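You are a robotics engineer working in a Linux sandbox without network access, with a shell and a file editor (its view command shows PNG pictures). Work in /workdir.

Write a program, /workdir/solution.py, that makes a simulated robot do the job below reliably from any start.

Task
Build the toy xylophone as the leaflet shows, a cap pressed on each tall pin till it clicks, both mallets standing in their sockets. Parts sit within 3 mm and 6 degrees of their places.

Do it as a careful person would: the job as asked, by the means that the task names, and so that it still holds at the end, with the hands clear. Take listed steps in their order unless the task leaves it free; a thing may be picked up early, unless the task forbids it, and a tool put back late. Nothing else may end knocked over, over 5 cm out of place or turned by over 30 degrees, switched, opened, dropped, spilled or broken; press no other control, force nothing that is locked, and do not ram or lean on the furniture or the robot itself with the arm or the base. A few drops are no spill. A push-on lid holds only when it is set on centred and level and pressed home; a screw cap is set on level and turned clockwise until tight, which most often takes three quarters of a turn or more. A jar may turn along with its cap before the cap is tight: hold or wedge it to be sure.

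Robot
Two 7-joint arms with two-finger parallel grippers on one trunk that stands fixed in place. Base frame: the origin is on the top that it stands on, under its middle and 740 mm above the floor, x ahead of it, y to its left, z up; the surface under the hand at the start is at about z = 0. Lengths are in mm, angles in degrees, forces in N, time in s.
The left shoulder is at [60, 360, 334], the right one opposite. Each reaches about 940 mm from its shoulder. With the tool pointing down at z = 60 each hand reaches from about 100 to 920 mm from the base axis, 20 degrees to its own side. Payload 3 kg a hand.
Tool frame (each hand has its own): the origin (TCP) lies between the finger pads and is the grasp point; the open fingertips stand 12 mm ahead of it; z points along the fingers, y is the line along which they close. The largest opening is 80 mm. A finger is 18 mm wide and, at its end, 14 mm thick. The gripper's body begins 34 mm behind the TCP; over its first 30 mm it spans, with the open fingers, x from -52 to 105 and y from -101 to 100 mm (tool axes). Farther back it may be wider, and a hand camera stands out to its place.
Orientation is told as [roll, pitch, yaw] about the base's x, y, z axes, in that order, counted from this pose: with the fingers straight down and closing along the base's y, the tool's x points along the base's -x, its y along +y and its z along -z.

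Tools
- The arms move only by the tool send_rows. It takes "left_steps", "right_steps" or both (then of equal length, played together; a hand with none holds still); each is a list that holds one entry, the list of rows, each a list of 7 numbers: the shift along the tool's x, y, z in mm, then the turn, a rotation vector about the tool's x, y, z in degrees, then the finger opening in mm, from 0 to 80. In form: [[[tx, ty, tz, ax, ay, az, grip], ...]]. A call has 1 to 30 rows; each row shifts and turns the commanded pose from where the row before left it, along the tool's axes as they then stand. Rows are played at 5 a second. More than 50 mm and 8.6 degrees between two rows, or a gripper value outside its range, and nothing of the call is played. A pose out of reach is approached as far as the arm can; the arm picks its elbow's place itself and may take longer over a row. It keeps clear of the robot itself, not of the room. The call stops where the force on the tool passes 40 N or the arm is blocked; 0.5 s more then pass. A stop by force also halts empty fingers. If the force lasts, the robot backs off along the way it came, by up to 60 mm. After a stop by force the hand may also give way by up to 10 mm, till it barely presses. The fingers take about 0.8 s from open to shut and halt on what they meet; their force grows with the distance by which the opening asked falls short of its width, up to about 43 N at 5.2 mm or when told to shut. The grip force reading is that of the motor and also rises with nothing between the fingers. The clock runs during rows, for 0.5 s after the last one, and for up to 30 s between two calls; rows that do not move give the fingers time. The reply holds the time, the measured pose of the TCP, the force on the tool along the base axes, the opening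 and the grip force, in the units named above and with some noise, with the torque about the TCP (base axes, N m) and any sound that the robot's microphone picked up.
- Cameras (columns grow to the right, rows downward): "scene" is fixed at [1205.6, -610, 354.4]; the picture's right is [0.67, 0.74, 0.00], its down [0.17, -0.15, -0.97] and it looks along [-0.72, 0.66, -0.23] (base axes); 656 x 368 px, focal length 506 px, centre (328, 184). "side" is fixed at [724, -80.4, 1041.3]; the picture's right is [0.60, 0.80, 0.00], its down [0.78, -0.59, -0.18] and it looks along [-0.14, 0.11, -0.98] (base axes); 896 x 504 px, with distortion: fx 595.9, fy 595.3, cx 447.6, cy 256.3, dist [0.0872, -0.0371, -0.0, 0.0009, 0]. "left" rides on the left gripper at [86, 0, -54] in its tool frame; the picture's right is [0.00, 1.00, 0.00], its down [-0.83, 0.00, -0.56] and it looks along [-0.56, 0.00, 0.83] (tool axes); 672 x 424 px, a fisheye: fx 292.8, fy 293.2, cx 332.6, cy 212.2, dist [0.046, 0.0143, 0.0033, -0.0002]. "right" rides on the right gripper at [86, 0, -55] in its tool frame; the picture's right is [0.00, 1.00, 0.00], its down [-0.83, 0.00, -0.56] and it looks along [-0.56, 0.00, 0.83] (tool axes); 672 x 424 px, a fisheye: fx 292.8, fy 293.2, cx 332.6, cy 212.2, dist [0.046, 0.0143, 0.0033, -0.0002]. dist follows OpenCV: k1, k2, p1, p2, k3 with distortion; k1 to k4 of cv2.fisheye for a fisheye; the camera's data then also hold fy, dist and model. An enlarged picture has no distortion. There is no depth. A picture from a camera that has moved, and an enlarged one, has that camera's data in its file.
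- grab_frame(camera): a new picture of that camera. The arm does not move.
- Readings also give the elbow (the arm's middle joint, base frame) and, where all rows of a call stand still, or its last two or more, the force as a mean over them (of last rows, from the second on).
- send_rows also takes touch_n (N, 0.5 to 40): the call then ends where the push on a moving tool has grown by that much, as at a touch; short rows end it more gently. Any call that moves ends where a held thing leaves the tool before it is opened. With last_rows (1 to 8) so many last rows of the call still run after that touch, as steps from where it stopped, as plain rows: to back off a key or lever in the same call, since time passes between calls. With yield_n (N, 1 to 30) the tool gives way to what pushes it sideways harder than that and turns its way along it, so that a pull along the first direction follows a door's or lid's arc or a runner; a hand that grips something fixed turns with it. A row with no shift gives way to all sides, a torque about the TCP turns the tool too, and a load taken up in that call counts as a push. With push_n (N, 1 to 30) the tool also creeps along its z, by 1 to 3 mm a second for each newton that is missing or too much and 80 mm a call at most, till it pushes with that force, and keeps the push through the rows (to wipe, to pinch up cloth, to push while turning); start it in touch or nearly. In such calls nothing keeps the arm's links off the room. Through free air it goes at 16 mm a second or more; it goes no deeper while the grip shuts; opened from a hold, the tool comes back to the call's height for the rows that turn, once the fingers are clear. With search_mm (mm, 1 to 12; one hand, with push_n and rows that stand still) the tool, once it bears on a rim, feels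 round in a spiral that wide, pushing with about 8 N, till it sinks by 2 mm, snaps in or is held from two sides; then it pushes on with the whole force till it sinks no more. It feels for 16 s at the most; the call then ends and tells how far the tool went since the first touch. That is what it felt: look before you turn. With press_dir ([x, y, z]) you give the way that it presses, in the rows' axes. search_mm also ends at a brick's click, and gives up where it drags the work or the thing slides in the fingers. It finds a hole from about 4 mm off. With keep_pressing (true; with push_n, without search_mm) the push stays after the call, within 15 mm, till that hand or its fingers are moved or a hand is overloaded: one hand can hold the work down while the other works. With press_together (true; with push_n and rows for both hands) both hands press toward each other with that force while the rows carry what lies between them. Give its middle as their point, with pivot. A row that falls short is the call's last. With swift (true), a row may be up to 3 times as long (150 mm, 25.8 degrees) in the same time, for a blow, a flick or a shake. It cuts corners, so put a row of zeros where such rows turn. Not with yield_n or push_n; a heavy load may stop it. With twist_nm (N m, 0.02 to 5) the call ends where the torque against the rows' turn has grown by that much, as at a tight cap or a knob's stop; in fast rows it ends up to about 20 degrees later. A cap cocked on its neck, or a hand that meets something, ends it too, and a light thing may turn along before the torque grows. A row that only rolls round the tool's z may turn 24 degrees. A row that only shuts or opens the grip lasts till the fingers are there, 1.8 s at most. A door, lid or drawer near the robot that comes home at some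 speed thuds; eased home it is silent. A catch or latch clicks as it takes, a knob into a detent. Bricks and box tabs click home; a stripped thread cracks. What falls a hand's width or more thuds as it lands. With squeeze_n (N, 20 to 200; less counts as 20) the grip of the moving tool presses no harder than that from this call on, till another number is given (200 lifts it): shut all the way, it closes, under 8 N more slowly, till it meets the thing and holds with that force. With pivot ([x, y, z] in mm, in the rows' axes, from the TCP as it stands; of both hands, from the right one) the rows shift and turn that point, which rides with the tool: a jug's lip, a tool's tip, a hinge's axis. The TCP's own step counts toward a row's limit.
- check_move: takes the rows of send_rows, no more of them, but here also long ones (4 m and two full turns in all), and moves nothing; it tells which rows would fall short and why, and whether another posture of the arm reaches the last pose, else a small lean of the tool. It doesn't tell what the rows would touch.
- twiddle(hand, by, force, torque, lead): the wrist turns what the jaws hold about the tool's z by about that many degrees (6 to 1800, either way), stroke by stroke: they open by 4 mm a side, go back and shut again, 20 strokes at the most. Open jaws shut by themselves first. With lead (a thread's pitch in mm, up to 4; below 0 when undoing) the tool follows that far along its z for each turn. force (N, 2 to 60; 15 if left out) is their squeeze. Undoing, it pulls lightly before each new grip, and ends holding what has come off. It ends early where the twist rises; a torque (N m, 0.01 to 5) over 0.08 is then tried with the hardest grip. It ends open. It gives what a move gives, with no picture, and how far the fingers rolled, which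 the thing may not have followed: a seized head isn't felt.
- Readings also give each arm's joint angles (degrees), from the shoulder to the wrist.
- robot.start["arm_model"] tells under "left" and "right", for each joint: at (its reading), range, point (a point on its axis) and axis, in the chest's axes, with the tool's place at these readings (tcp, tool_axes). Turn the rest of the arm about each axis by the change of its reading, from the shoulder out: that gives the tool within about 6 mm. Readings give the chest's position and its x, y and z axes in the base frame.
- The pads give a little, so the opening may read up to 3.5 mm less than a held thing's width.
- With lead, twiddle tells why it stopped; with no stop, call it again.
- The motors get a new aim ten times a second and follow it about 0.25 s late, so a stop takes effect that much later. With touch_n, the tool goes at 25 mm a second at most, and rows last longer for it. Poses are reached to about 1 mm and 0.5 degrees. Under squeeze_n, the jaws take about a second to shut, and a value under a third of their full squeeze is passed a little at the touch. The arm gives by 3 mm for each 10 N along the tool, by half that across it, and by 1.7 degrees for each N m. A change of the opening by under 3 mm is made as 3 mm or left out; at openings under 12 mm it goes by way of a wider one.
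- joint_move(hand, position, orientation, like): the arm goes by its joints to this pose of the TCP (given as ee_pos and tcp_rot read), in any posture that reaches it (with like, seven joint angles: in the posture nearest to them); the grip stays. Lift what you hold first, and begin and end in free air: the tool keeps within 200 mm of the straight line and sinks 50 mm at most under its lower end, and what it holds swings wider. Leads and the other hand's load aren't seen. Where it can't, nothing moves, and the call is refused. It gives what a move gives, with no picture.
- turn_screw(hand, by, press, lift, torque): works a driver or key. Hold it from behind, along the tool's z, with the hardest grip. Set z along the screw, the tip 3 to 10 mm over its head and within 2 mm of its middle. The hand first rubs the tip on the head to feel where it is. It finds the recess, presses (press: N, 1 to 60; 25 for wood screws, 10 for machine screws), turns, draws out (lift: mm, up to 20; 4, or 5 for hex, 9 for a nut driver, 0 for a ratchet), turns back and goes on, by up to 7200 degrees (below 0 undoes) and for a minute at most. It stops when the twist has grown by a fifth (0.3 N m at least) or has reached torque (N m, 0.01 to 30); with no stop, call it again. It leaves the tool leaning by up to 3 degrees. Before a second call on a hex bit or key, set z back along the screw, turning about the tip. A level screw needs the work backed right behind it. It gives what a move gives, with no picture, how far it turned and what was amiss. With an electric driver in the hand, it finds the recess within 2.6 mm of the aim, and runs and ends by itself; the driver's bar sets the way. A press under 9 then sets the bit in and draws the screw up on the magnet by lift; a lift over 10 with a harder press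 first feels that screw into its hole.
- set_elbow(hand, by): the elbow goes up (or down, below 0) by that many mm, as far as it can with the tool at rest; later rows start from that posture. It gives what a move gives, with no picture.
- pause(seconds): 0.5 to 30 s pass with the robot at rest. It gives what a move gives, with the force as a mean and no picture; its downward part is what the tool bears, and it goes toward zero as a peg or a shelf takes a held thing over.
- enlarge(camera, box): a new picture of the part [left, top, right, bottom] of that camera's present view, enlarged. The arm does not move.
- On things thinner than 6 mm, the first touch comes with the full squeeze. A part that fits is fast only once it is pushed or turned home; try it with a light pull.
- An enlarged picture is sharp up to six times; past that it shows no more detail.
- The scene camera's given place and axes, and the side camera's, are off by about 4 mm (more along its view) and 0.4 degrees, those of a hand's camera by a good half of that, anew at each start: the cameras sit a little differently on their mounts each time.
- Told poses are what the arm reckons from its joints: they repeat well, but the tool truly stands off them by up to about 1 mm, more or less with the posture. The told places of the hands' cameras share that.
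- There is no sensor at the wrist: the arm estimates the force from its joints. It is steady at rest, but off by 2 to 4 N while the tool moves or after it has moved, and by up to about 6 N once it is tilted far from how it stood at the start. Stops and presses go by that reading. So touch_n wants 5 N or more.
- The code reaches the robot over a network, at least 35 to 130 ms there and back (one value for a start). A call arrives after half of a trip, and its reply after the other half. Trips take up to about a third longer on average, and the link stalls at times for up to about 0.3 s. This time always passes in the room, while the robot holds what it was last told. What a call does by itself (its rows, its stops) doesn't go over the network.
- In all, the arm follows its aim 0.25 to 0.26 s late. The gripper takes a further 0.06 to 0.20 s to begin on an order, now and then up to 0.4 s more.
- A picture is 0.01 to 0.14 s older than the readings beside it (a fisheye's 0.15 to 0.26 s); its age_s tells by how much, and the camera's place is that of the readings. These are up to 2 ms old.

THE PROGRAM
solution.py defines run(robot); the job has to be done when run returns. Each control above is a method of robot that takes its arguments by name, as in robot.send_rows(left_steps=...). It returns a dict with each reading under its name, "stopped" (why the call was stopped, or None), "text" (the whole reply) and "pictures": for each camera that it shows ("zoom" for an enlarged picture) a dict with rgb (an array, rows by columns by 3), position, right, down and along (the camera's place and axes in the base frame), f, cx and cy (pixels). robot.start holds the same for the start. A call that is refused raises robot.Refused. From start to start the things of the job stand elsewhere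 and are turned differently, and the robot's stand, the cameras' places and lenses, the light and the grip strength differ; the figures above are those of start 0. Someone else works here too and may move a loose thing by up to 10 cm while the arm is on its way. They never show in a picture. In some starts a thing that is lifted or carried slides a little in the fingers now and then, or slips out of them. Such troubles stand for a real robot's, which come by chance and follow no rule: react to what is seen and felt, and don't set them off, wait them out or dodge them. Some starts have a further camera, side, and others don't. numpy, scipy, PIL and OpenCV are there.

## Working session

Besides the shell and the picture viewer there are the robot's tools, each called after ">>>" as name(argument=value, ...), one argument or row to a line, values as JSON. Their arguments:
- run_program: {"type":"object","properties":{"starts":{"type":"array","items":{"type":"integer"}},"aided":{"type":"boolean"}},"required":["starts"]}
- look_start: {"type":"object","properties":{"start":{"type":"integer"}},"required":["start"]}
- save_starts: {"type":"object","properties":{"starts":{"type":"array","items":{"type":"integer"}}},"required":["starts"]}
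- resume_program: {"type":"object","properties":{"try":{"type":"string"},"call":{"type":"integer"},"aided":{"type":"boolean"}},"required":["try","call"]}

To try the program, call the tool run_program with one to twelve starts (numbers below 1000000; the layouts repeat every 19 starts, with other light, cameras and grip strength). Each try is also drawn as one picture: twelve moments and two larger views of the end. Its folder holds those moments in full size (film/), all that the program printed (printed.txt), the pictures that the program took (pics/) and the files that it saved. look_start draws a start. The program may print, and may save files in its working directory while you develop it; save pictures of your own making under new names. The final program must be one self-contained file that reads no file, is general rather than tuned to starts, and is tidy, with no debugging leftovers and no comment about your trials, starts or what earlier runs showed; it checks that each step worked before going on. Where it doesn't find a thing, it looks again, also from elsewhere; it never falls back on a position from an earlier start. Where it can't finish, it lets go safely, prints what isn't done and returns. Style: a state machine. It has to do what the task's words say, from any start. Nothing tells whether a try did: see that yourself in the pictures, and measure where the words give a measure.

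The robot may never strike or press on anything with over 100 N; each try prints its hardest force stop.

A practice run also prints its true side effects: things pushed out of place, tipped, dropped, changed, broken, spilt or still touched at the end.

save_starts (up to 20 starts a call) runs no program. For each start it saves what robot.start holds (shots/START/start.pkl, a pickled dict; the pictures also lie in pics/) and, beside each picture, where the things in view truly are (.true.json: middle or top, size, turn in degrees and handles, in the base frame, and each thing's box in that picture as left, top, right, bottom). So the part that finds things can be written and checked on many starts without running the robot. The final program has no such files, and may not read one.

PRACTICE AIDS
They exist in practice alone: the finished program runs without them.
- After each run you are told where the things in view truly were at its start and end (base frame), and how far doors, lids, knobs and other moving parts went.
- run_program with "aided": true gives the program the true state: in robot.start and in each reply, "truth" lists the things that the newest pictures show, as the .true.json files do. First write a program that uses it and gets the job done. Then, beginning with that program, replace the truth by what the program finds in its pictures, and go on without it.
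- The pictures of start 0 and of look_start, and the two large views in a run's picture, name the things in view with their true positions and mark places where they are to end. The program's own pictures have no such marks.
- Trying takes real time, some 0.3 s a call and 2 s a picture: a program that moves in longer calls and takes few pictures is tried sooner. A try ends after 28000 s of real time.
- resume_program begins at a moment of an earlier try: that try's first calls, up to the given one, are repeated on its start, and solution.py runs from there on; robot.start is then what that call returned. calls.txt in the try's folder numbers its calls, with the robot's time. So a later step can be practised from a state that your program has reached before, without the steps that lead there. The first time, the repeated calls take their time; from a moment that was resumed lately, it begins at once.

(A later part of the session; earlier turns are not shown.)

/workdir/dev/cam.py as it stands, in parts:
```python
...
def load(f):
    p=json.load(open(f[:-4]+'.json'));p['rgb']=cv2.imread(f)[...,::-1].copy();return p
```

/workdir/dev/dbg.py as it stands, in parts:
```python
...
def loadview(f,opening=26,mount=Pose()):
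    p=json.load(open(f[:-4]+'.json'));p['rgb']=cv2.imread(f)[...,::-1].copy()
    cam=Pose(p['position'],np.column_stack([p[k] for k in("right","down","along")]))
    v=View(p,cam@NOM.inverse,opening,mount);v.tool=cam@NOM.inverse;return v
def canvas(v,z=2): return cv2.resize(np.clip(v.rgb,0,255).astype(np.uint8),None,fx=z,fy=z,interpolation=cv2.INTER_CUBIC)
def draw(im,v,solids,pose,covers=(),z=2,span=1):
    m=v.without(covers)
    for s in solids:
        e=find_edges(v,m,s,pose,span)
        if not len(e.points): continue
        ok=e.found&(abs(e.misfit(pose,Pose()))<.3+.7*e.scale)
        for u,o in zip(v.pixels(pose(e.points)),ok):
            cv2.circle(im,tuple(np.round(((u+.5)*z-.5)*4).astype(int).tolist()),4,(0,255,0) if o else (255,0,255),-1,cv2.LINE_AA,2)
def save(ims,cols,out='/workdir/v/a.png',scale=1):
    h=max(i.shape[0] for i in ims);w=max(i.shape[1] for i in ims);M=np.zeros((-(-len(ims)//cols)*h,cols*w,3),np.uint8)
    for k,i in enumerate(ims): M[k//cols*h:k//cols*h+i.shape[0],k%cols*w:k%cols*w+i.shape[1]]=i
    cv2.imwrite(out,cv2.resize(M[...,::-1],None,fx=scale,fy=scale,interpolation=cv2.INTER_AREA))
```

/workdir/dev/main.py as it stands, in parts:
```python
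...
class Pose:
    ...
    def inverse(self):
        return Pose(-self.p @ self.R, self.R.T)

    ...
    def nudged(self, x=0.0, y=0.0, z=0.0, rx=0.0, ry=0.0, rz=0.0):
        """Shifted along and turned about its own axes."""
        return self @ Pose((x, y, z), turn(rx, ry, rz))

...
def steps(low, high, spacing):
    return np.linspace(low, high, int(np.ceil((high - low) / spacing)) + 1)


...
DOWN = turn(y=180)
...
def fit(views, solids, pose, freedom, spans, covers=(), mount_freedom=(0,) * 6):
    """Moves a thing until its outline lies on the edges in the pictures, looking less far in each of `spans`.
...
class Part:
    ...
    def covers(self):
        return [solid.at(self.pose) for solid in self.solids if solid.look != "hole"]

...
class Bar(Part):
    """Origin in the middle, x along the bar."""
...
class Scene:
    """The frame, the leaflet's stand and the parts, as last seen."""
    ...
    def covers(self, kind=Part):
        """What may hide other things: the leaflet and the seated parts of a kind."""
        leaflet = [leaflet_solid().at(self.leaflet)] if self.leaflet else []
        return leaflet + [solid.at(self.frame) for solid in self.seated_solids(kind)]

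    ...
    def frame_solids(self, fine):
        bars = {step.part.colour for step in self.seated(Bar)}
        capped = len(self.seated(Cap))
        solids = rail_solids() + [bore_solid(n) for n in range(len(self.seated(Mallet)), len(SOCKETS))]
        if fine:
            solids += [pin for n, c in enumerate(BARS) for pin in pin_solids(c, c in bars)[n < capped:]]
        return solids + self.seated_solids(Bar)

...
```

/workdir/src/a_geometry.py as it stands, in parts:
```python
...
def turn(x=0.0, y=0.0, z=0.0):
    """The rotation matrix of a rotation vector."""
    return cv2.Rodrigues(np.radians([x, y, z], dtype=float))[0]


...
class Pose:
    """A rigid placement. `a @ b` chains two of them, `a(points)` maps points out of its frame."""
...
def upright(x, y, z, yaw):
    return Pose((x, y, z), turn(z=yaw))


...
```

```bash
cd /workdir && sed -n 150,345p runs/014_start0/trace.txt | cut -c1-200 | grep -v "check$" | awk 'NR<60 || NR>115' | head -120; ls runs/014_start0 runs/014_start0/pics | head -30
```

```text
STATE seat_bar the red bar on its pins right t=132 cpu=17
  #119 send r 2  -> [647.4, -127.1, 79.7] [-0.1, -0.2, 117.0] w 21.6 F [1.7, -1.0, 2.4] q [10, 36, 12, 108, -12, 37, -88]  
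  #120 enlarge right
    fit measure_grip [648.2, -127.5, 68.6] y117.0 t0.1 d [-0.11, 0.22, -0.26] [0.0, -0.1, -0.0] n172 s1.00 f0.99
  #121 grab_frame right
    fit track_frame [536.0, -185.2, 0.0] y-152.9 t0.0 d [-3.33, 0.47, 0.0] [0.0, 0.0, -0.0] n415 s0.80 f0.87
    fit track_frame [537.1, -184.6, 0.0] y-152.9 t0.0 d [-1.21, -0.03, 0.0] [0.0, 0.0, 0.0] n680 s0.75 f0.92
  #122 send r 2  -> [651.6, -125.2, 79.2] [0.5, -0.4, 117.1] w 21.6 F [-0.3, -0.8, 1.2] q [10, 37, 12, 107, -11, 38, -88]  
  #123 enlarge right
    fit measure_grip [652.4, -125.8, 68.3] y117.1 t0.5 d [-0.24, 0.06, 0.15] [0.0, -0.0, -0.0] n172 s0.99 f0.99
  #124 grab_frame right
    fit track_frame [534.4, -186.2, 0.0] y-152.9 t0.0 d [3.12, 0.21, 0.0] [0.0, 0.0, -0.0] n420 s0.77 f0.86
    fit track_frame [535.3, -185.7, 0.0] y-153.0 t0.0 d [-1.04, -0.05, 0.0] [0.0, 0.0, -0.0] n679 s0.70 f0.92
  #125 send r 2  -> [649.1, -126.4, 74.0] [-0.2, -0.1, 117.0] w 21.6 F [1.1, -0.8, 1.3] q [10, 37, 12, 108, -12, 37, -88]  
  #126 send r 2  -> [650.2, -126.1, 70.9] [0.0, -0.6, 117.1] w 21.6 F [1.4, -0.5, 1.3] q [10, 37, 12, 107, -12, 37, -88]  
  #127 send r 2  -> [650.4, -126.5, 69.5] [-0.2, -0.1, 117.0] w 21.6 F [1.2, 0.7, 1.1] q [10, 37, 12, 107, -12, 36, -88]  
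  #128 send r 2  -> [649.3, -126.8, 69.0] [0.2, -0.4, 117.4] w 21.6 F [2.5, 0.2, 0.7] q [10, 37, 12, 107, -12, 37, -88]  
  #129 send r 2  -> [650.1, -125.3, 68.7] [0.3, -0.3, 117.0] w 21.6 F [2.0, 0.2, 0.8] q [10, 38, 12, 107, -12, 37, -88]  
  #130 send r 2  -> [649.8, -126.6, 70.1] [-0.4, 0.0, 117.0] w 21.6 F [1.0, 1.2, 0.2] q [10, 37, 12, 108, -12, 36, -88]  
  #131 send r 6 {'touch_n': 8} -> [650.1, -126.5, 65.9] [-0.4, 0.0, 116.9] w 21.6 F [2.6, -0.6, 2.0] q [10, 38, 12, 108, -12, 36, -87] stopped in row 4 (right hand): the force on the tool changed by a
TROUBLE the red bar stands on a pin
STATE recover the red bar on its pins right t=142 cpu=17
  #132 send r 3  -> [649.7, -126.5, 81.0] [-0.2, -0.5, 116.9] w 21.6 F [-0.3, 0.8, 0.3] q [9, 36, 13, 108, -12, 37, -88]  
  #133 send r 2  -> [649.9, -126.8, 95.2] [-0.2, -0.5, 116.9] w 21.6 F [1.3, 1.7, 0.1] q [9, 34, 13, 108, -11, 39, -88]  
STATE deliver the red bar on its pins right t=144 cpu=17
  #134 enlarge right
    fit measure_grip [650.6, -127.2, 84.3] y116.9 t0.7 d [0.23, 0.07, 0.05] [-0.0, 0.9, 0.0] n172 s1.00 f0.99
STATE seat_bar the red bar on its pins right t=144 cpu=17
  #136 send r 2  -> [650.3, -126.0, 79.4] [0.0, -0.9, 117.4] w 21.6 F [2.7, 0.4, 2.8] q [9, 36, 13, 108, -11, 38, -89]  
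  #137 enlarge right
    fit measure_grip [650.7, -126.0, 68.5] y117.4 t0.2 d [0.38, 0.06, 0.0] [0.0, -0.1, 0.0] n171 s0.99 f0.99
  #138 grab_frame right
    fit track_frame [536.3, -184.8, 0.0] y-152.9 t0.0 d [-1.29, -0.42, 0.0] [0.0, 0.0, 0.0] n416 s0.76 f0.88
    fit track_frame [537.5, -184.2, 0.0] y-152.9 t0.0 d [-1.35, 0.03, 0.0] [0.0, 0.0, 0.0] n675 s0.77 f0.93
  #139 send r 2  -> [652.0, -125.2, 73.5] [0.0, -0.9, 116.9] w 21.6 F [1.3, 0.0, 3.1] q [9, 37, 13, 107, -11, 37, -88]  
  #140 send r 2  -> [652.3, -125.3, 70.5] [0.2, -1.4, 116.9] w 21.6 F [1.1, 0.1, 3.9] q [9, 38, 13, 106, -11, 37, -89]  
  #141 send r 2  -> [652.3, -125.3, 69.4] [0.0, -0.9, 117.4] w 21.6 F [1.3, 0.2, 2.6] q [9, 38, 13, 107, -12, 37, -89]  
  #142 send r 2  -> [652.3, -125.3, 69.3] [0.0, -0.9, 116.9] w 21.6 F [1.1, 0.7, 2.3] q [9, 38, 13, 107, -12, 37, -88]  
  #143 send r 6 {'touch_n': 8} -> [652.5, -124.8, 53.3] [-0.1, -1.3, 117.1] w 21.6 F [2.4, 0.7, 2.5] q [9, 40, 13, 106, -12, 36, -88]  
  #144 send r 2  -> [652.5, -124.8, 53.3] [-0.1, -1.3, 117.1] w 31.7 F [1.7, 0.6, 2.9] q [9, 40, 13, 106, -12, 36, -88]  
  #145 send r 3  -> [652.6, -125.3, 68.6] [-0.1, -1.3, 117.1] w 31.7 F [2.5, 0.6, -0.3] q [9, 38, 13, 106, -11, 37, -89]  
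  #146 send r 3  -> [652.1, -124.9, 113.6] [-0.1, -1.3, 117.1] w 31.7 F [2.7, 1.2, 0.2] q [8, 33, 15, 107, -10, 41, -89]  
STATE check_bar the red bar on its pins right t=155 cpu=17
  #147 grab_frame right
    fit track_frame [538.2, -183.8, 0.0] y-153.0 t0.0 d [-0.81, 0.05, 0.0] [0.0, 0.0, -0.0] n623 s0.76 f0.80
    fit track_frame [538.2, -184.0, 0.0] y-152.9 t0.0 d [0.06, 0.15, 0.0] [0.0, 0.0, 0.0] n1012 s0.78 f0.87
    fit bar_offsets [653.3, -124.6, 34.8] y-62.9 t0.6 d [-0.62, -0.03, -0.2] [-0.0, -0.6, 0.1] n183 s1.00 f0.99
    fit bar_offsets [653.3, -124.6, 35.4] y-62.9 t1.0 d [-0.57, -0.02, -3.6] [-0.0, -1.0, 0.1] n183 s1.00 f0.99
    fit bar_offsets [653.3, -124.7, 36.7] y-62.9 t3.2 d [-0.4, 0.0, -1.35] [-0.0, -0.8, 0.1] n183 s0.91 f0.88
    fit bar_offsets [653.3, -124.6, 35.7] y-62.9 t1.2 d [-0.72, -0.02, -2.27] [-0.0, 2.8, 0.1] n183 s1.00 f0.99
STATE choose the red bar on its pins right t=155 cpu=17
  #149 send r 10  -> [450.6, 150.8, 99.8] [-0.1, -0.2, -179.9] w 49.7 F [2.5, 0.8, 0.9] q [25, 39, 29, 105, -26, 43, -111]  
  #150 set_ r 0 {'hand': 'right', 'by': 150} -> [451.4, 151.4, 99.8] [-0.1, -0.3, 179.9] w 49.7 F [1.8, -0.6, 1.1] q [34, 36, 20, 105, -17, 41, -117]  
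    way right cost 6.7 [450.9, 151.1, 15.0] y-0.2 t0.0 open 30.0 grip [0.0, 0.0, 10.0] y-0.0 t0.0
STATE aim the orange bar on its pins right t=159 cpu=18
  #151 grab_frame right
  #153 send r 2  -> [449.6, 152.3, 99.9] [0.2, 0.1, 180.0] w 49.7 F [2.5, -0.3, 1.4] q [35, 36, 20, 105, -18, 42, -116]  
  #154 set_ r 0 {'hand': 'right', 'by': 150} -> [449.6, 152.2, 100.1] [0.2, 0.1, 179.9] w 49.7 F [2.0, -0.5, 0.5] q [50, 34, 3, 106, -3, 40, -126]  
    way right cost 3.2 [449.9, 152.9, 15.0] y-0.1 t0.0 open 30.0 grip [0.0, 0.0, 10.0] y-0.0 t0.0
  #193 send r 5 {'touch_n': 7} -> [460.1, 112.2, 15.2] [0.0, 0.1, -179.9] w 30.0 F [1.5, -0.7, 3.1] q [48, 41, 2, 109, -2, 29, -129]  
  #194 send r 2  -> [460.1, 112.3, 15.5] [0.0, 0.1, 179.6] w 21.8 F [1.7, -1.3, 2.2] q [49, 41, 1, 109, -1, 29, -129]  
  #195 send r 3  -> [460.0, 112.4, 29.9] [0.0, 0.1, 179.6] w 21.8 F [2.4, 1.1, -0.7] q [49, 40, 1, 110, -1, 31, -129]  
  #196 send r 3  -> [460.5, 112.5, 85.1] [0.0, 0.0, 179.6] w 21.8 F [1.2, 1.9, 1.1] q [48, 33, 2, 112, -2, 36, -129]  
STATE deliver the yellow bar on its pins right t=204 cpu=22
  #197 enlarge right
    fit measure_grip [460.8, 112.7, 74.8] y-0.6 t0.3 d [0.1, 0.22, 0.2] [0.0, 0.2, -0.6] n155 s1.00 f0.95
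STATE seat_bar the yellow bar on its pins right t=204 cpu=22
  #199 send r 10  -> [587.5, -159.0, 77.9] [-1.8, 0.1, 117.5] w 21.8 F [2.0, 1.1, 0.7] q [36, 27, -14, 125, 14, 27, -106]  
  #200 enlarge right
    fit measure_grip [588.2, -158.5, 67.9] y-62.7 t1.9 d [-0.4, 0.27, 0.25] [0.0, 0.1, 0.0] n156 s0.98 f1.00
  #201 grab_frame right
    fit track_frame [538.2, -183.6, 0.0] y-152.9 t0.0 d [-0.02, -0.53, 0.0] [0.0, 0.0, 0.0] n659 s0.72 f0.93
    fit track_frame [537.9, -184.1, 0.0] y-152.9 t0.0 d [0.52, 0.29, 0.0] [0.0, 0.0, -0.0] n935 s0.69 f0.95
  #202 send r 2  -> [586.8, -158.7, 72.7] [-2.0, 0.6, 117.1] w 21.8 F [1.7, 0.2, 1.7] q [36, 28, -14, 125, 14, 26, -106]  
  #203 send r 2  -> [586.4, -159.5, 69.6] [-2.0, 0.6, 117.1] w 21.8 F [1.9, 1.2, 1.9] q [36, 28, -14, 125, 14, 26, -106]  
  #204 send r 2  -> [587.0, -158.6, 68.6] [-1.8, 0.1, 117.6] w 21.8 F [0.5, 0.9, 1.8] q [35, 28, -13, 125, 14, 26, -107]  
  #205 send r 2  -> [586.2, -159.1, 68.5] [-2.0, 0.6, 117.1] w 21.8 F [1.0, 1.5, 1.4] q [36, 28, -14, 125, 14, 26, -106]  
  #206 send r 6 {'touch_n': 8} -> [587.0, -159.0, 52.6] [-2.0, 0.6, 117.1] w 21.8 F [1.9, 0.4, 3.3] q [35, 31, -13, 124, 15, 24, -106]  
  #207 send r 2  -> [587.1, -159.0, 52.7] [-2.0, 0.6, 117.6] w 31.0 F [2.1, 0.2, 4.5] q [35, 31, -12, 124, 14, 24, -107]  
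  #208 send r 3  -> [587.1, -158.9, 67.8] [-2.0, 0.6, 117.6] w 31.0 F [1.5, -0.4, 1.3] q [35, 28, -13, 125, 14, 26, -106]  
  #209 send r 3  -> [587.0, -159.5, 112.8] [-1.9, 0.3, 117.3] w 31.0 F [0.3, -0.1, 0.9] q [36, 22, -15, 126, 11, 31, -104]  
STATE check_bar the yellow bar on its pins right t=216 cpu=22
  #210 grab_frame right
    fit track_frame [538.4, -184.6, 0.0] y-152.8 t0.0 d [-0.23, 0.7, 0.0] [0.0, 0.0, 0.2] n848 s0.71 f0.88
    fit track_frame [538.4, -184.8, 0.0] y-152.8 t0.0 d [0.11, 0.2, 0.0] [0.0, 0.0, -0.0] n1231 s0.79 f0.91
    fit bar_offsets [587.8, -159.6, 36.5] y-62.0 t0.8 d [0.21, -0.02, 1.49] [0.0, -0.8, 0.8] n167 s1.00 f1.00
    fit bar_offsets [587.9, -159.7, 37.0] y-62.0 t1.2 d [0.33, -0.02, -2.0] [0.0, -1.2, 0.8] n167 s1.00 f1.00
    fit bar_offsets [587.9, -159.6, 36.5] y-62.0 t0.7 d [0.34, -0.02, -1.44] [0.0, -4.7, 0.8] n167 s1.00 f1.00
    fit bar_offsets [587.9, -159.7, 37.2] y-62.0 t1.4 d [0.31, -0.03, -0.78] [0.0, 2.6, 0.8] n167 s1.00 f1.00
  #211 send r 2  -> [587.1, -159.4, 112.9] [-2.0, 0.3, 117.3] w 0.0 F [0.3, -0.1, 0.7] q [36, 22, -15, 126, 11, 31, -104]  
  #212 send r 6  -> [596.3, -175.8, 62.5] [0.1, -0.1, 117.3] w 0.0 F [2.2, 0.1, 2.4] q [34, 30, -14, 122, 15, 29, -109]  
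  #213 send r 2  -> [596.0, -175.7, 60.5] [0.1, -0.1, 117.3] w 0.0 F [1.7, 0.3, 3.0] q [34, 30, -14, 122, 15, 29, -109]  
  #214 send r 2  -> [596.6, -176.3, 59.4] [-0.5, 0.2, 117.3] w 0.0 F [1.5, 0.4, 2.7] q [34, 30, -14, 123, 15, 28, -109]  
  #215 send r 2  -> [596.0, -175.8, 58.5] [0.1, -0.1, 117.3] w 0.0 F [2.3, 1.1, 4.1] q [34, 31, -14, 122, 15, 29, -109]  
  #216 send r 3 {'touch_n': 7} -> [596.2, -175.2, 51.9] [0.1, -0.1, 117.3] w 0.0 F [0.7, 1.9, 5.3] q [33, 32, -13, 122, 15, 28, -109]  
  #217 send r 5 {'push_n': 10} -> [596.3, -175.2, 51.9] [0.1, 0.0, 117.3] w 0.0 F [-1.1, 1.4, 9.3] q [33, 32, -13, 122, 15, 28, -109]  
  #218 send r 3  -> [596.0, -175.8, 64.3] [0.1, -0.1, 117.3] w 0.0 F [1.6, 1.0, 0.2] q [34, 30, -14, 122, 14, 29, -108]  
  #219 send r 3  -> [596.8, -175.1, 114.2] [0.1, -0.1, 117.3] w 0.0 F [2.3, 1.4, 0.1] q [35, 24, -16, 123, 11, 35, -106]  
  #220 send r 2  -> [596.8, -175.1, 114.0] [0.2, -0.1, 117.3] w 50.2 F [2.3, 1.5, 0.0] q [35, 24, -16, 123, 11, 35, -106]  
  #221 grab_frame right
    fit track_frame [538.3, -184.1, 0.0] y-153.0 t0.0 d [-0.26, -0.64, 0.0] [0.0, 0.0, -0.2] n815 s0.70 f0.84
    fit track_frame [538.3, -184.4, 0.0] y-153.0 t0.0 d [0.19, 0.17, 0.0] [0.0, 0.0, 0.0] n1178 s0.80 f0.89
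    fit bar_offsets [588.0, -159.6, 36.7] y-62.2 t0.7 d [0.56, 0.1, 1.68] [-0.0, -0.7, 0.7] n167 s1.00 f1.00
    fit bar_offsets [588.2, -159.8, 37.3] y-62.2 t1.0 d [0.82, 0.12, -1.71] [-0.0, -1.0, 0.7] n167 s1.00 f1.00
    fit bar_offsets [588.0, -159.3, 38.0] y-62.3 t2.0 d [0.32, 0.13, 0.02] [0.0, -2.0, 0.7] n167 s0.90 f0.91
    fit bar_offsets [588.2, -159.9, 37.5] y-62.2 t1.2 d [0.87, 0.12, -0.55] [-0.0, 2.8, 0.7] n167 s1.00 f1.00
  #222 send r 2  -> [596.8, -175.1, 114.0] [0.2, -0.1, 117.3] w 0.0 F [2.4, 1.5, 0.2] q [35, 24, -16, 123, 11, 35, -106]  
  #223 send r 6  -> [595.8, -175.6, 63.1] [0.0, 0.4, 117.4] w 0.0 F [2.8, 0.0, 2.9] q [33, 30, -13, 123, 13, 29, -107]  
  #224 send r 2  -> [595.9, -175.8, 61.0] [0.2, -0.1, 117.4] w 0.0 F [2.8, 0.8, 2.9] q [32, 30, -13, 122, 13, 29, -108]  
  #225 send r 2  -> [596.4, -175.4, 58.8] [-0.3, -0.3, 117.4] w 0.0 F [2.3, 0.9, 2.1] q [32, 30, -12, 123, 14, 28, -108]  
  #226 send r 2  -> [596.1, -175.6, 59.1] [0.0, 0.4, 116.9] w 0.0 F [1.5, 0.9, 0.7] q [33, 30, -13, 122, 13, 28, -107]  
  #227 send r 2  -> [596.2, -175.8, 59.0] [0.2, -0.1, 117.4] w 0.0 F [1.4, 0.9, 0.8] q [32, 30, -12, 122, 13, 29, -108]  
  #228 send r 3 {'touch_n': 7} -> [596.1, -175.1, 51.9] [-0.2, -0.3, 117.4] w 0.0 F [1.6, 0.2, 3.9] q [33, 31, -13, 122, 15, 28, -109]  
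  #229 send r 5 {'push_n': 10} -> [596.2, -175.1, 51.8] [-0.2, -0.1, 117.3] w 0.0 F [-1.0, -0.3, 11.0] q [33, 32, -13, 122, 15, 28, -109]  
  #230 send r 3  -> [595.5, -175.5, 62.7] [-0.3, -0.3, 117.4] w 0.0 F [0.2, 1.8, 0.1] q [33, 30, -13, 123, 14, 28, -108]  
  #231 send r 3  -> [595.5, -174.9, 112.9] [-0.2, -0.3, 117.4] w 0.0 F [1.5, -0.4, 1.9] q [34, 23, -15, 124, 11, 34, -106]  
  #232 send r 2  -> [595.6, -174.9, 112.8] [-0.2, -0.3, 117.4] w 49.7 F [1.5, 0.2, 1.9] q [34, 23, -15, 124, 11, 34, -106]  
  #233 grab_frame right
    fit track_frame [538.7, -184.1, 0.0] y-153.0 t0.0 d [-0.48, -0.07, 0.0] [0.0, 0.0, -0.0] n816 s0.72 f0.84
    fit track_frame [538.5, -184.3, 0.0] y-153.0 t0.0 d [0.25, 0.17, 0.0] [0.0, 0.0, 0.0] n1177 s0.80 f0.89
runs/014_start0:
calls.txt
film
film.png
pics
printed.txt
solution.py
trace.txt

runs/014_start0/pics:
000_left.json
000_left.png
000_right.json
000_right.png
000_scene.json
000_scene.png
000_side.json
000_side.png
009_left.json
009_left.png
016_right.json
016_right.png
019_right.json
019_right.png
024_right.json
024_right.png
027_right.json
027_right.png
030_right.json
030_right.png
```

```bash
cd /workdir && cat dev/dbg.py dev/data.py; ls runs/014_start0/pics | grep png | tr '\n' ' '; python3 -c "
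import json
for t in json.load(open('shots/0/pics/000_side.true.json'))[:20] if isinstance(json.load(open('shots/0/pics/000_side.true.json')),list) else json.load(open('shots/0/pics/000_side.true.json')).items(): print(str(t)[:300])
" | head -8; sed -n 60,72p runs/014_start0/calls.txt | cut -c1-150
```

```text
import sys,json,glob,time;sys.path.insert(0,'/workdir/dev')
from main import *
NOM=Pose((86,0,-54),np.column_stack([(0,1,0),unit((-.83,0,-.56)),unit((-.56,0,.83))]))
def loadview(f,opening=26,mount=Pose()):
    p=json.load(open(f[:-4]+'.json'));p['rgb']=cv2.imread(f)[...,::-1].copy()
    cam=Pose(p['position'],np.column_stack([p[k] for k in("right","down","along")]))
    v=View(p,cam@NOM.inverse,opening,mount);v.tool=cam@NOM.inverse;return v
def canvas(v,z=2): return cv2.resize(np.clip(v.rgb,0,255).astype(np.uint8),None,fx=z,fy=z,interpolation=cv2.INTER_CUBIC)
def draw(im,v,solids,pose,covers=(),z=2,span=1):
    m=v.without(covers)
    for s in solids:
        e=find_edges(v,m,s,pose,span)
        if not len(e.points): continue
        ok=e.found&(abs(e.misfit(pose,Pose()))<.3+.7*e.scale)
        for u,o in zip(v.pixels(pose(e.points)),ok):
            cv2.circle(im,tuple(np.round(((u+.5)*z-.5)*4).astype(int).tolist()),4,(0,255,0) if o else (255,0,255),-1,cv2.LINE_AA,2)
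def save(ims,cols,out='/workdir/v/a.png',scale=1):
    h=max(i.shape[0] for i in ims);w=max(i.shape[1] for i in ims);M=np.zeros((-(-len(ims)//cols)*h,cols*w,3),np.uint8)
    for k,i in enumerate(ims): M[k//cols*h:k//cols*h+i.shape[0],k%cols*w:k%cols*w+i.shape[1]]=i
    cv2.imwrite(out,cv2.resize(M[...,::-1],None,fx=scale,fy=scale,interpolation=cv2.INTER_AREA))
import json,glob,pickle,numpy as np
def layout(s):
    th={}
    for f in glob.glob(f'/workdir/shots/{s%19}/pics/*.true.json'):
        for t in json.load(open(f))['things']: th[(t['name'],tuple(t['centre']))]=t
    return list(th.values())
SURVEYED=[0,1,3,4,5,7,8,12,13,14,15,16]
def survey(s): return pickle.load(open(f'/workdir/runs/009_start{s}/log.pkl','rb'))
000_left.png 000_right.png 000_scene.png 000_side.png 009_left.png 016_right.png 019_right.png 024_right.png 027_right.png 030_right.png 034_right.png 041_left.png 044_left.png 047_left.png 051_left.png 061_right.png 066_right.png 075_zoom.png 080_zoom.png 081_right.png 083_zoom.png 084_right.png 092_zoom.png 095_zoom.png 096_right.png 108_zoom.png 111_zoom.png 112_right.png 123_zoom.png 127_zoom.png 128_right.png 137_zoom.png 140_zoom.png 141_right.png 143_zoom.png 144_right.png 155_zoom.png 158_zoom.png 159_right.png 170_right.png 174_right.png 180_right.png 192_zoom.png 195_zoom.png 196_right.png 205_right.png 208_right.png 212_right.png 224_zoom.png 228_zoom.png 229_right.png 238_right.png 250_right.png 264_right.png 278_right.png 282_right.png 285_right.png 289_right.png 292_right.png 298_left.png 305_right.png 309_right.png 312_right.png 313_right.png 317_right.png 321_right.png 324_right.png 325_right.png 328_right.png 332_right.png 336_right.png 337_right.png 340_right.png 344_right.png 347_right.png 348_right.png 351_right.png 355_right.png 359_right.png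 360_right.png 363_right.png 367_right.png 370_right.png 371_right.png 374_right.png 379_right.png 382_right.png 383_right.png 386_right.png 390_right.png 393_right.png 394_right.png 397_right.png 401_right.png 405_right.png 406_right.png 409_right.png 413_right.png 416_right.png ('time_s', 0.0)
('things', [{'name': 'xylophone frame', 'centre': [539.0, -184.0, 26.0], 'size': [310.0, 170.0, 51.0], 'yaw': -153.0, 'tilt': 0, 'foot_top_z': [0.0, 51.0], 'box': [256, 240, 432, 401]}, {'name': 'red xylophone bar', 'centre': [450.0, 190.0, 5.0], 'size': [23.0, 150.0, 10.0], 'yaw': -90.0, 'tilt': 0,
60 88.6 s send_rows
61 89.7 s send_rows
62 89.8 s enlarge
63 90.0 s check_move
64 93.7 s send_rows
65 94.8 s set_elbow
66 94.8 s enlarge
67 95.0 s grab_frame
68 96.0 s send_rows
69 96.1 s enlarge
70 96.2 s grab_frame
71 97.2 s send_rows
72 98.2 s send_rows
```

```bash
cd /workdir && cat > dev/t6.py <<'E'
from dbg import *
M=Pose((-0.44,-0.09,-1.84),turn(-.12,.14,.09))
sc=Scene();sc.frame=upright(539,-184,0,-152.85)
v=loadview('runs/014_start0/pics/081_right.png',21.6,M)
bar=Bar('red',upright(653.7,-124.4,68.3,117.1))
im=canvas(v);draw(im,v,sc.frame_solids(True),sc.frame,bar.covers())
v2=loadview('runs/014_start0/pics/080_zoom.png',21.6,M)
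im2=canvas(v2,1);draw(im2,v2,sc.frame_solids(True),sc.frame,bar.covers(),z=1);draw(im2,v2,bar.solids,bar.pose,z=1)
print(v2.rgb.shape)
save([im],1)
save([im2],1,'v/b.png')
E
cd dev && sed -i "s#'runs/#'/workdir/runs/#g; s#'v/b#'/workdir/v/b#" t6.py && python3 t6.py
```

```text
(672, 672, 3)
```

View /workdir/v/a.png

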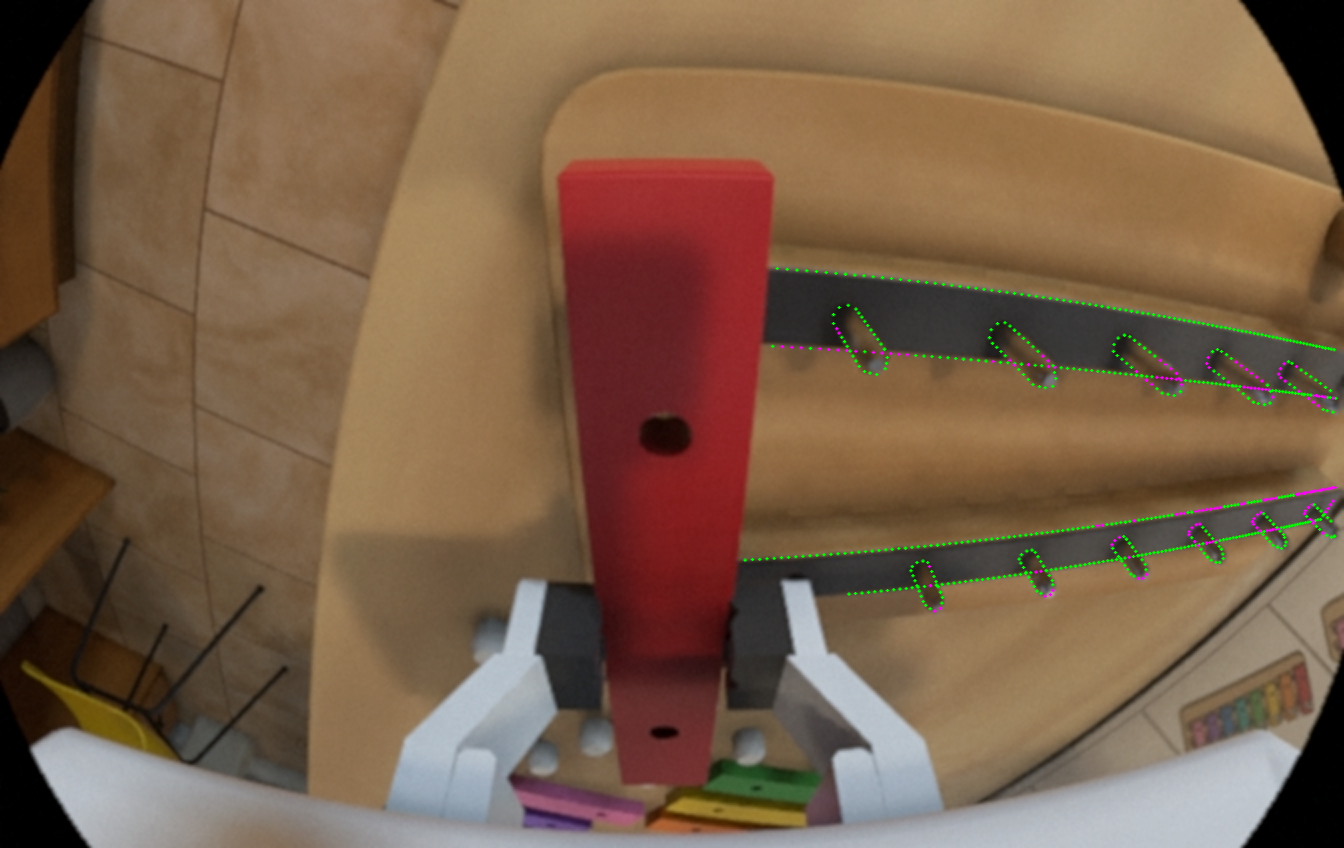

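View /workdir/v/b.png

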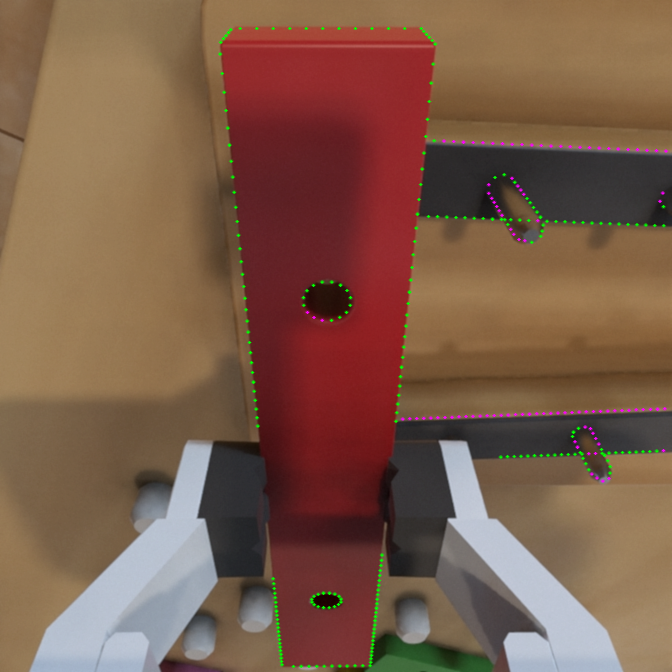

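```bash
cd /workdir/dev && cat > t7.py <<'E'
from dbg import *
import main
M=Pose((-0.44,-0.09,-1.84),turn(-.12,.14,.09))
T=upright(539,-184,0,-152.85)
cases=[('081',0,21.6,1),('096',0,21.6,1),('112',0,21.6,1),('159',0,21.6,1),('170',1,31.7,0),('196',1,21.6,1),('205',2,31,0),('229',2,21.8,1),('238',3,31,0)]
for look in('plain','wood'):
  print(look)
  for n,k,op,held in cases:
    v=loadview(f'/workdir/runs/014_start0/pics/{n}_right.png',op,M)
    sc=Scene()
    for s in sc.steps[:k]: s.done=True
    cov=[]
    if held:
        b=sc.steps[k].part;st=v.tool@Pose((0,0,10.3),DOWN)
        b.pose=fit([v],b.solids,st,b.in_hand,(3,2,1)).pose;cov=b.covers()
    sol=sc.frame_solids(True)
    for s in sol:
        if s.look=='plain': s.look=look
    out=[]
    for dx in(-5,-3,-1.5,0,1.5,3,5):
        f=fit([v],sol,T.nudged(x=dx),(3,3,0,0,0,2),(2.5,1.5,1,0.8),cov)
        d=T.inverse@f.pose;out.append('%5.2f,%5.2f s%.2f'%(d.p[0],d.p[1],f.support))
    print(n,' | '.join(out))
E
python3 t7.py
```

```text
plain
081 -4.57,-0.37 s0.61 |  0.95,-0.43 s0.78 |  1.05,-0.43 s0.78 |  1.09,-0.44 s0.78 |  1.15,-0.44 s0.78 |  1.20,-0.45 s0.77 |  2.62,-0.56 s0.77
096 -4.07,-0.26 s0.63 | -0.06,-0.38 s0.68 |  0.70,-0.27 s0.80 |  0.72,-0.27 s0.80 |  0.74,-0.27 s0.79 |  0.77,-0.28 s0.80 |  2.34,-0.39 s0.77
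112 -3.08,-0.38 s0.65 | -2.87,-0.38 s0.62 |  0.87,-0.29 s0.80 |  0.89,-0.30 s0.79 |  0.96,-0.31 s0.81 |  1.04,-0.31 s0.79 |  2.91,-0.48 s0.75
159 -3.90,-0.47 s0.64 |  0.54,-0.40 s0.83 |  0.57,-0.41 s0.83 |  0.60,-0.41 s0.83 |  0.61,-0.41 s0.83 |  0.64,-0.42 s0.83 |  3.45,-0.63 s0.69
170 -3.26,-0.43 s0.57 | -3.24,-0.42 s0.57 |  0.74,-0.35 s0.84 |  0.72,-0.35 s0.84 |  0.72,-0.32 s0.83 |  0.73,-0.32 s0.83 |  4.16,-0.59 s0.63
196 -4.70, 0.59 s0.49 | -1.61, 0.39 s0.56 |  1.35, 0.45 s0.85 |  1.35, 0.45 s0.85 |  1.36, 0.45 s0.85 |  1.36, 0.45 s0.85 |  1.34, 0.45 s0.85
205 -4.07,-0.34 s0.45 |  0.02,-0.12 s0.82 |  0.08,-0.10 s0.83 |  0.11,-0.09 s0.83 |  0.14,-0.10 s0.83 |  0.19,-0.10 s0.83 |  3.51,-0.35 s0.54
229 -5.47,-0.61 s0.44 | -2.58,-0.75 s0.50 |  1.09,-0.47 s0.69 |  1.11,-0.48 s0.69 |  1.12,-0.47 s0.70 |  1.13,-0.50 s0.70 |  2.56,-0.73 s0.59
238 -3.35, 0.25 s0.45 | -1.52, 0.19 s0.47 |  0.79, 0.47 s0.81 |  0.79, 0.47 s0.81 |  0.80, 0.48 s0.80 |  0.81, 0.47 s0.80 |  1.06, 0.45 s0.83
wood
081 -3.75,-0.42 s0.59 |  1.11,-0.50 s0.68 |  1.27,-0.51 s0.68 |  1.39,-0.52 s0.68 |  1.51,-0.53 s0.67 |  1.67,-0.54 s0.68 |  4.60,-0.60 s0.66
096 -3.69,-0.28 s0.60 |  0.80,-0.33 s0.71 |  0.86,-0.33 s0.71 |  0.94,-0.33 s0.71 |  1.08,-0.33 s0.72 |  1.63,-0.39 s0.69 |  3.95,-0.45 s0.65
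112 -2.94,-0.36 s0.60 |  0.96,-0.37 s0.70 |  1.21,-0.39 s0.68 |  1.24,-0.40 s0.67 |  1.41,-0.41 s0.67 |  1.61,-0.44 s0.67 |  3.89,-0.52 s0.63
159 -3.64,-0.49 s0.62 |  0.74,-0.50 s0.73 |  0.76,-0.50 s0.73 |  0.81,-0.51 s0.72 |  0.84,-0.51 s0.72 |  1.09,-0.54 s0.68 |  4.53,-0.59 s0.63
170 -3.07,-0.39 s0.54 |  0.41,-0.48 s0.72 |  0.75,-0.40 s0.78 |  0.73,-0.40 s0.78 |  0.73,-0.39 s0.78 |  0.73,-0.39 s0.78 |  4.07,-0.63 s0.59
196 -5.32, 0.57 s0.46 | -1.56, 0.42 s0.52 |  1.36, 0.41 s0.77 |  1.36, 0.41 s0.77 |  1.37, 0.41 s0.77 |  1.37, 0.41 s0.77 |  2.71, 0.31 s0.61
205 -2.15,-0.38 s0.55 | -0.00,-0.18 s0.76 |  0.03,-0.16 s0.78 |  0.09,-0.14 s0.79 |  0.16,-0.14 s0.79 |  0.17,-0.13 s0.79 |  3.30,-0.44 s0.52
229 -5.48,-0.60 s0.41 | -2.05,-0.77 s0.46 |  0.98,-0.59 s0.64 |  0.99,-0.58 s0.64 |  1.03,-0.53 s0.65 |  1.08,-0.53 s0.66 |  3.20,-0.89 s0.52
238 -3.37, 0.26 s0.43 |  0.05, 0.24 s0.58 |  0.77, 0.43 s0.77 |  0.77, 0.43 s0.77 |  0.78, 0.43 s0.76 |  0.81, 0.44 s0.76 |  1.27, 0.37 s0.76
```

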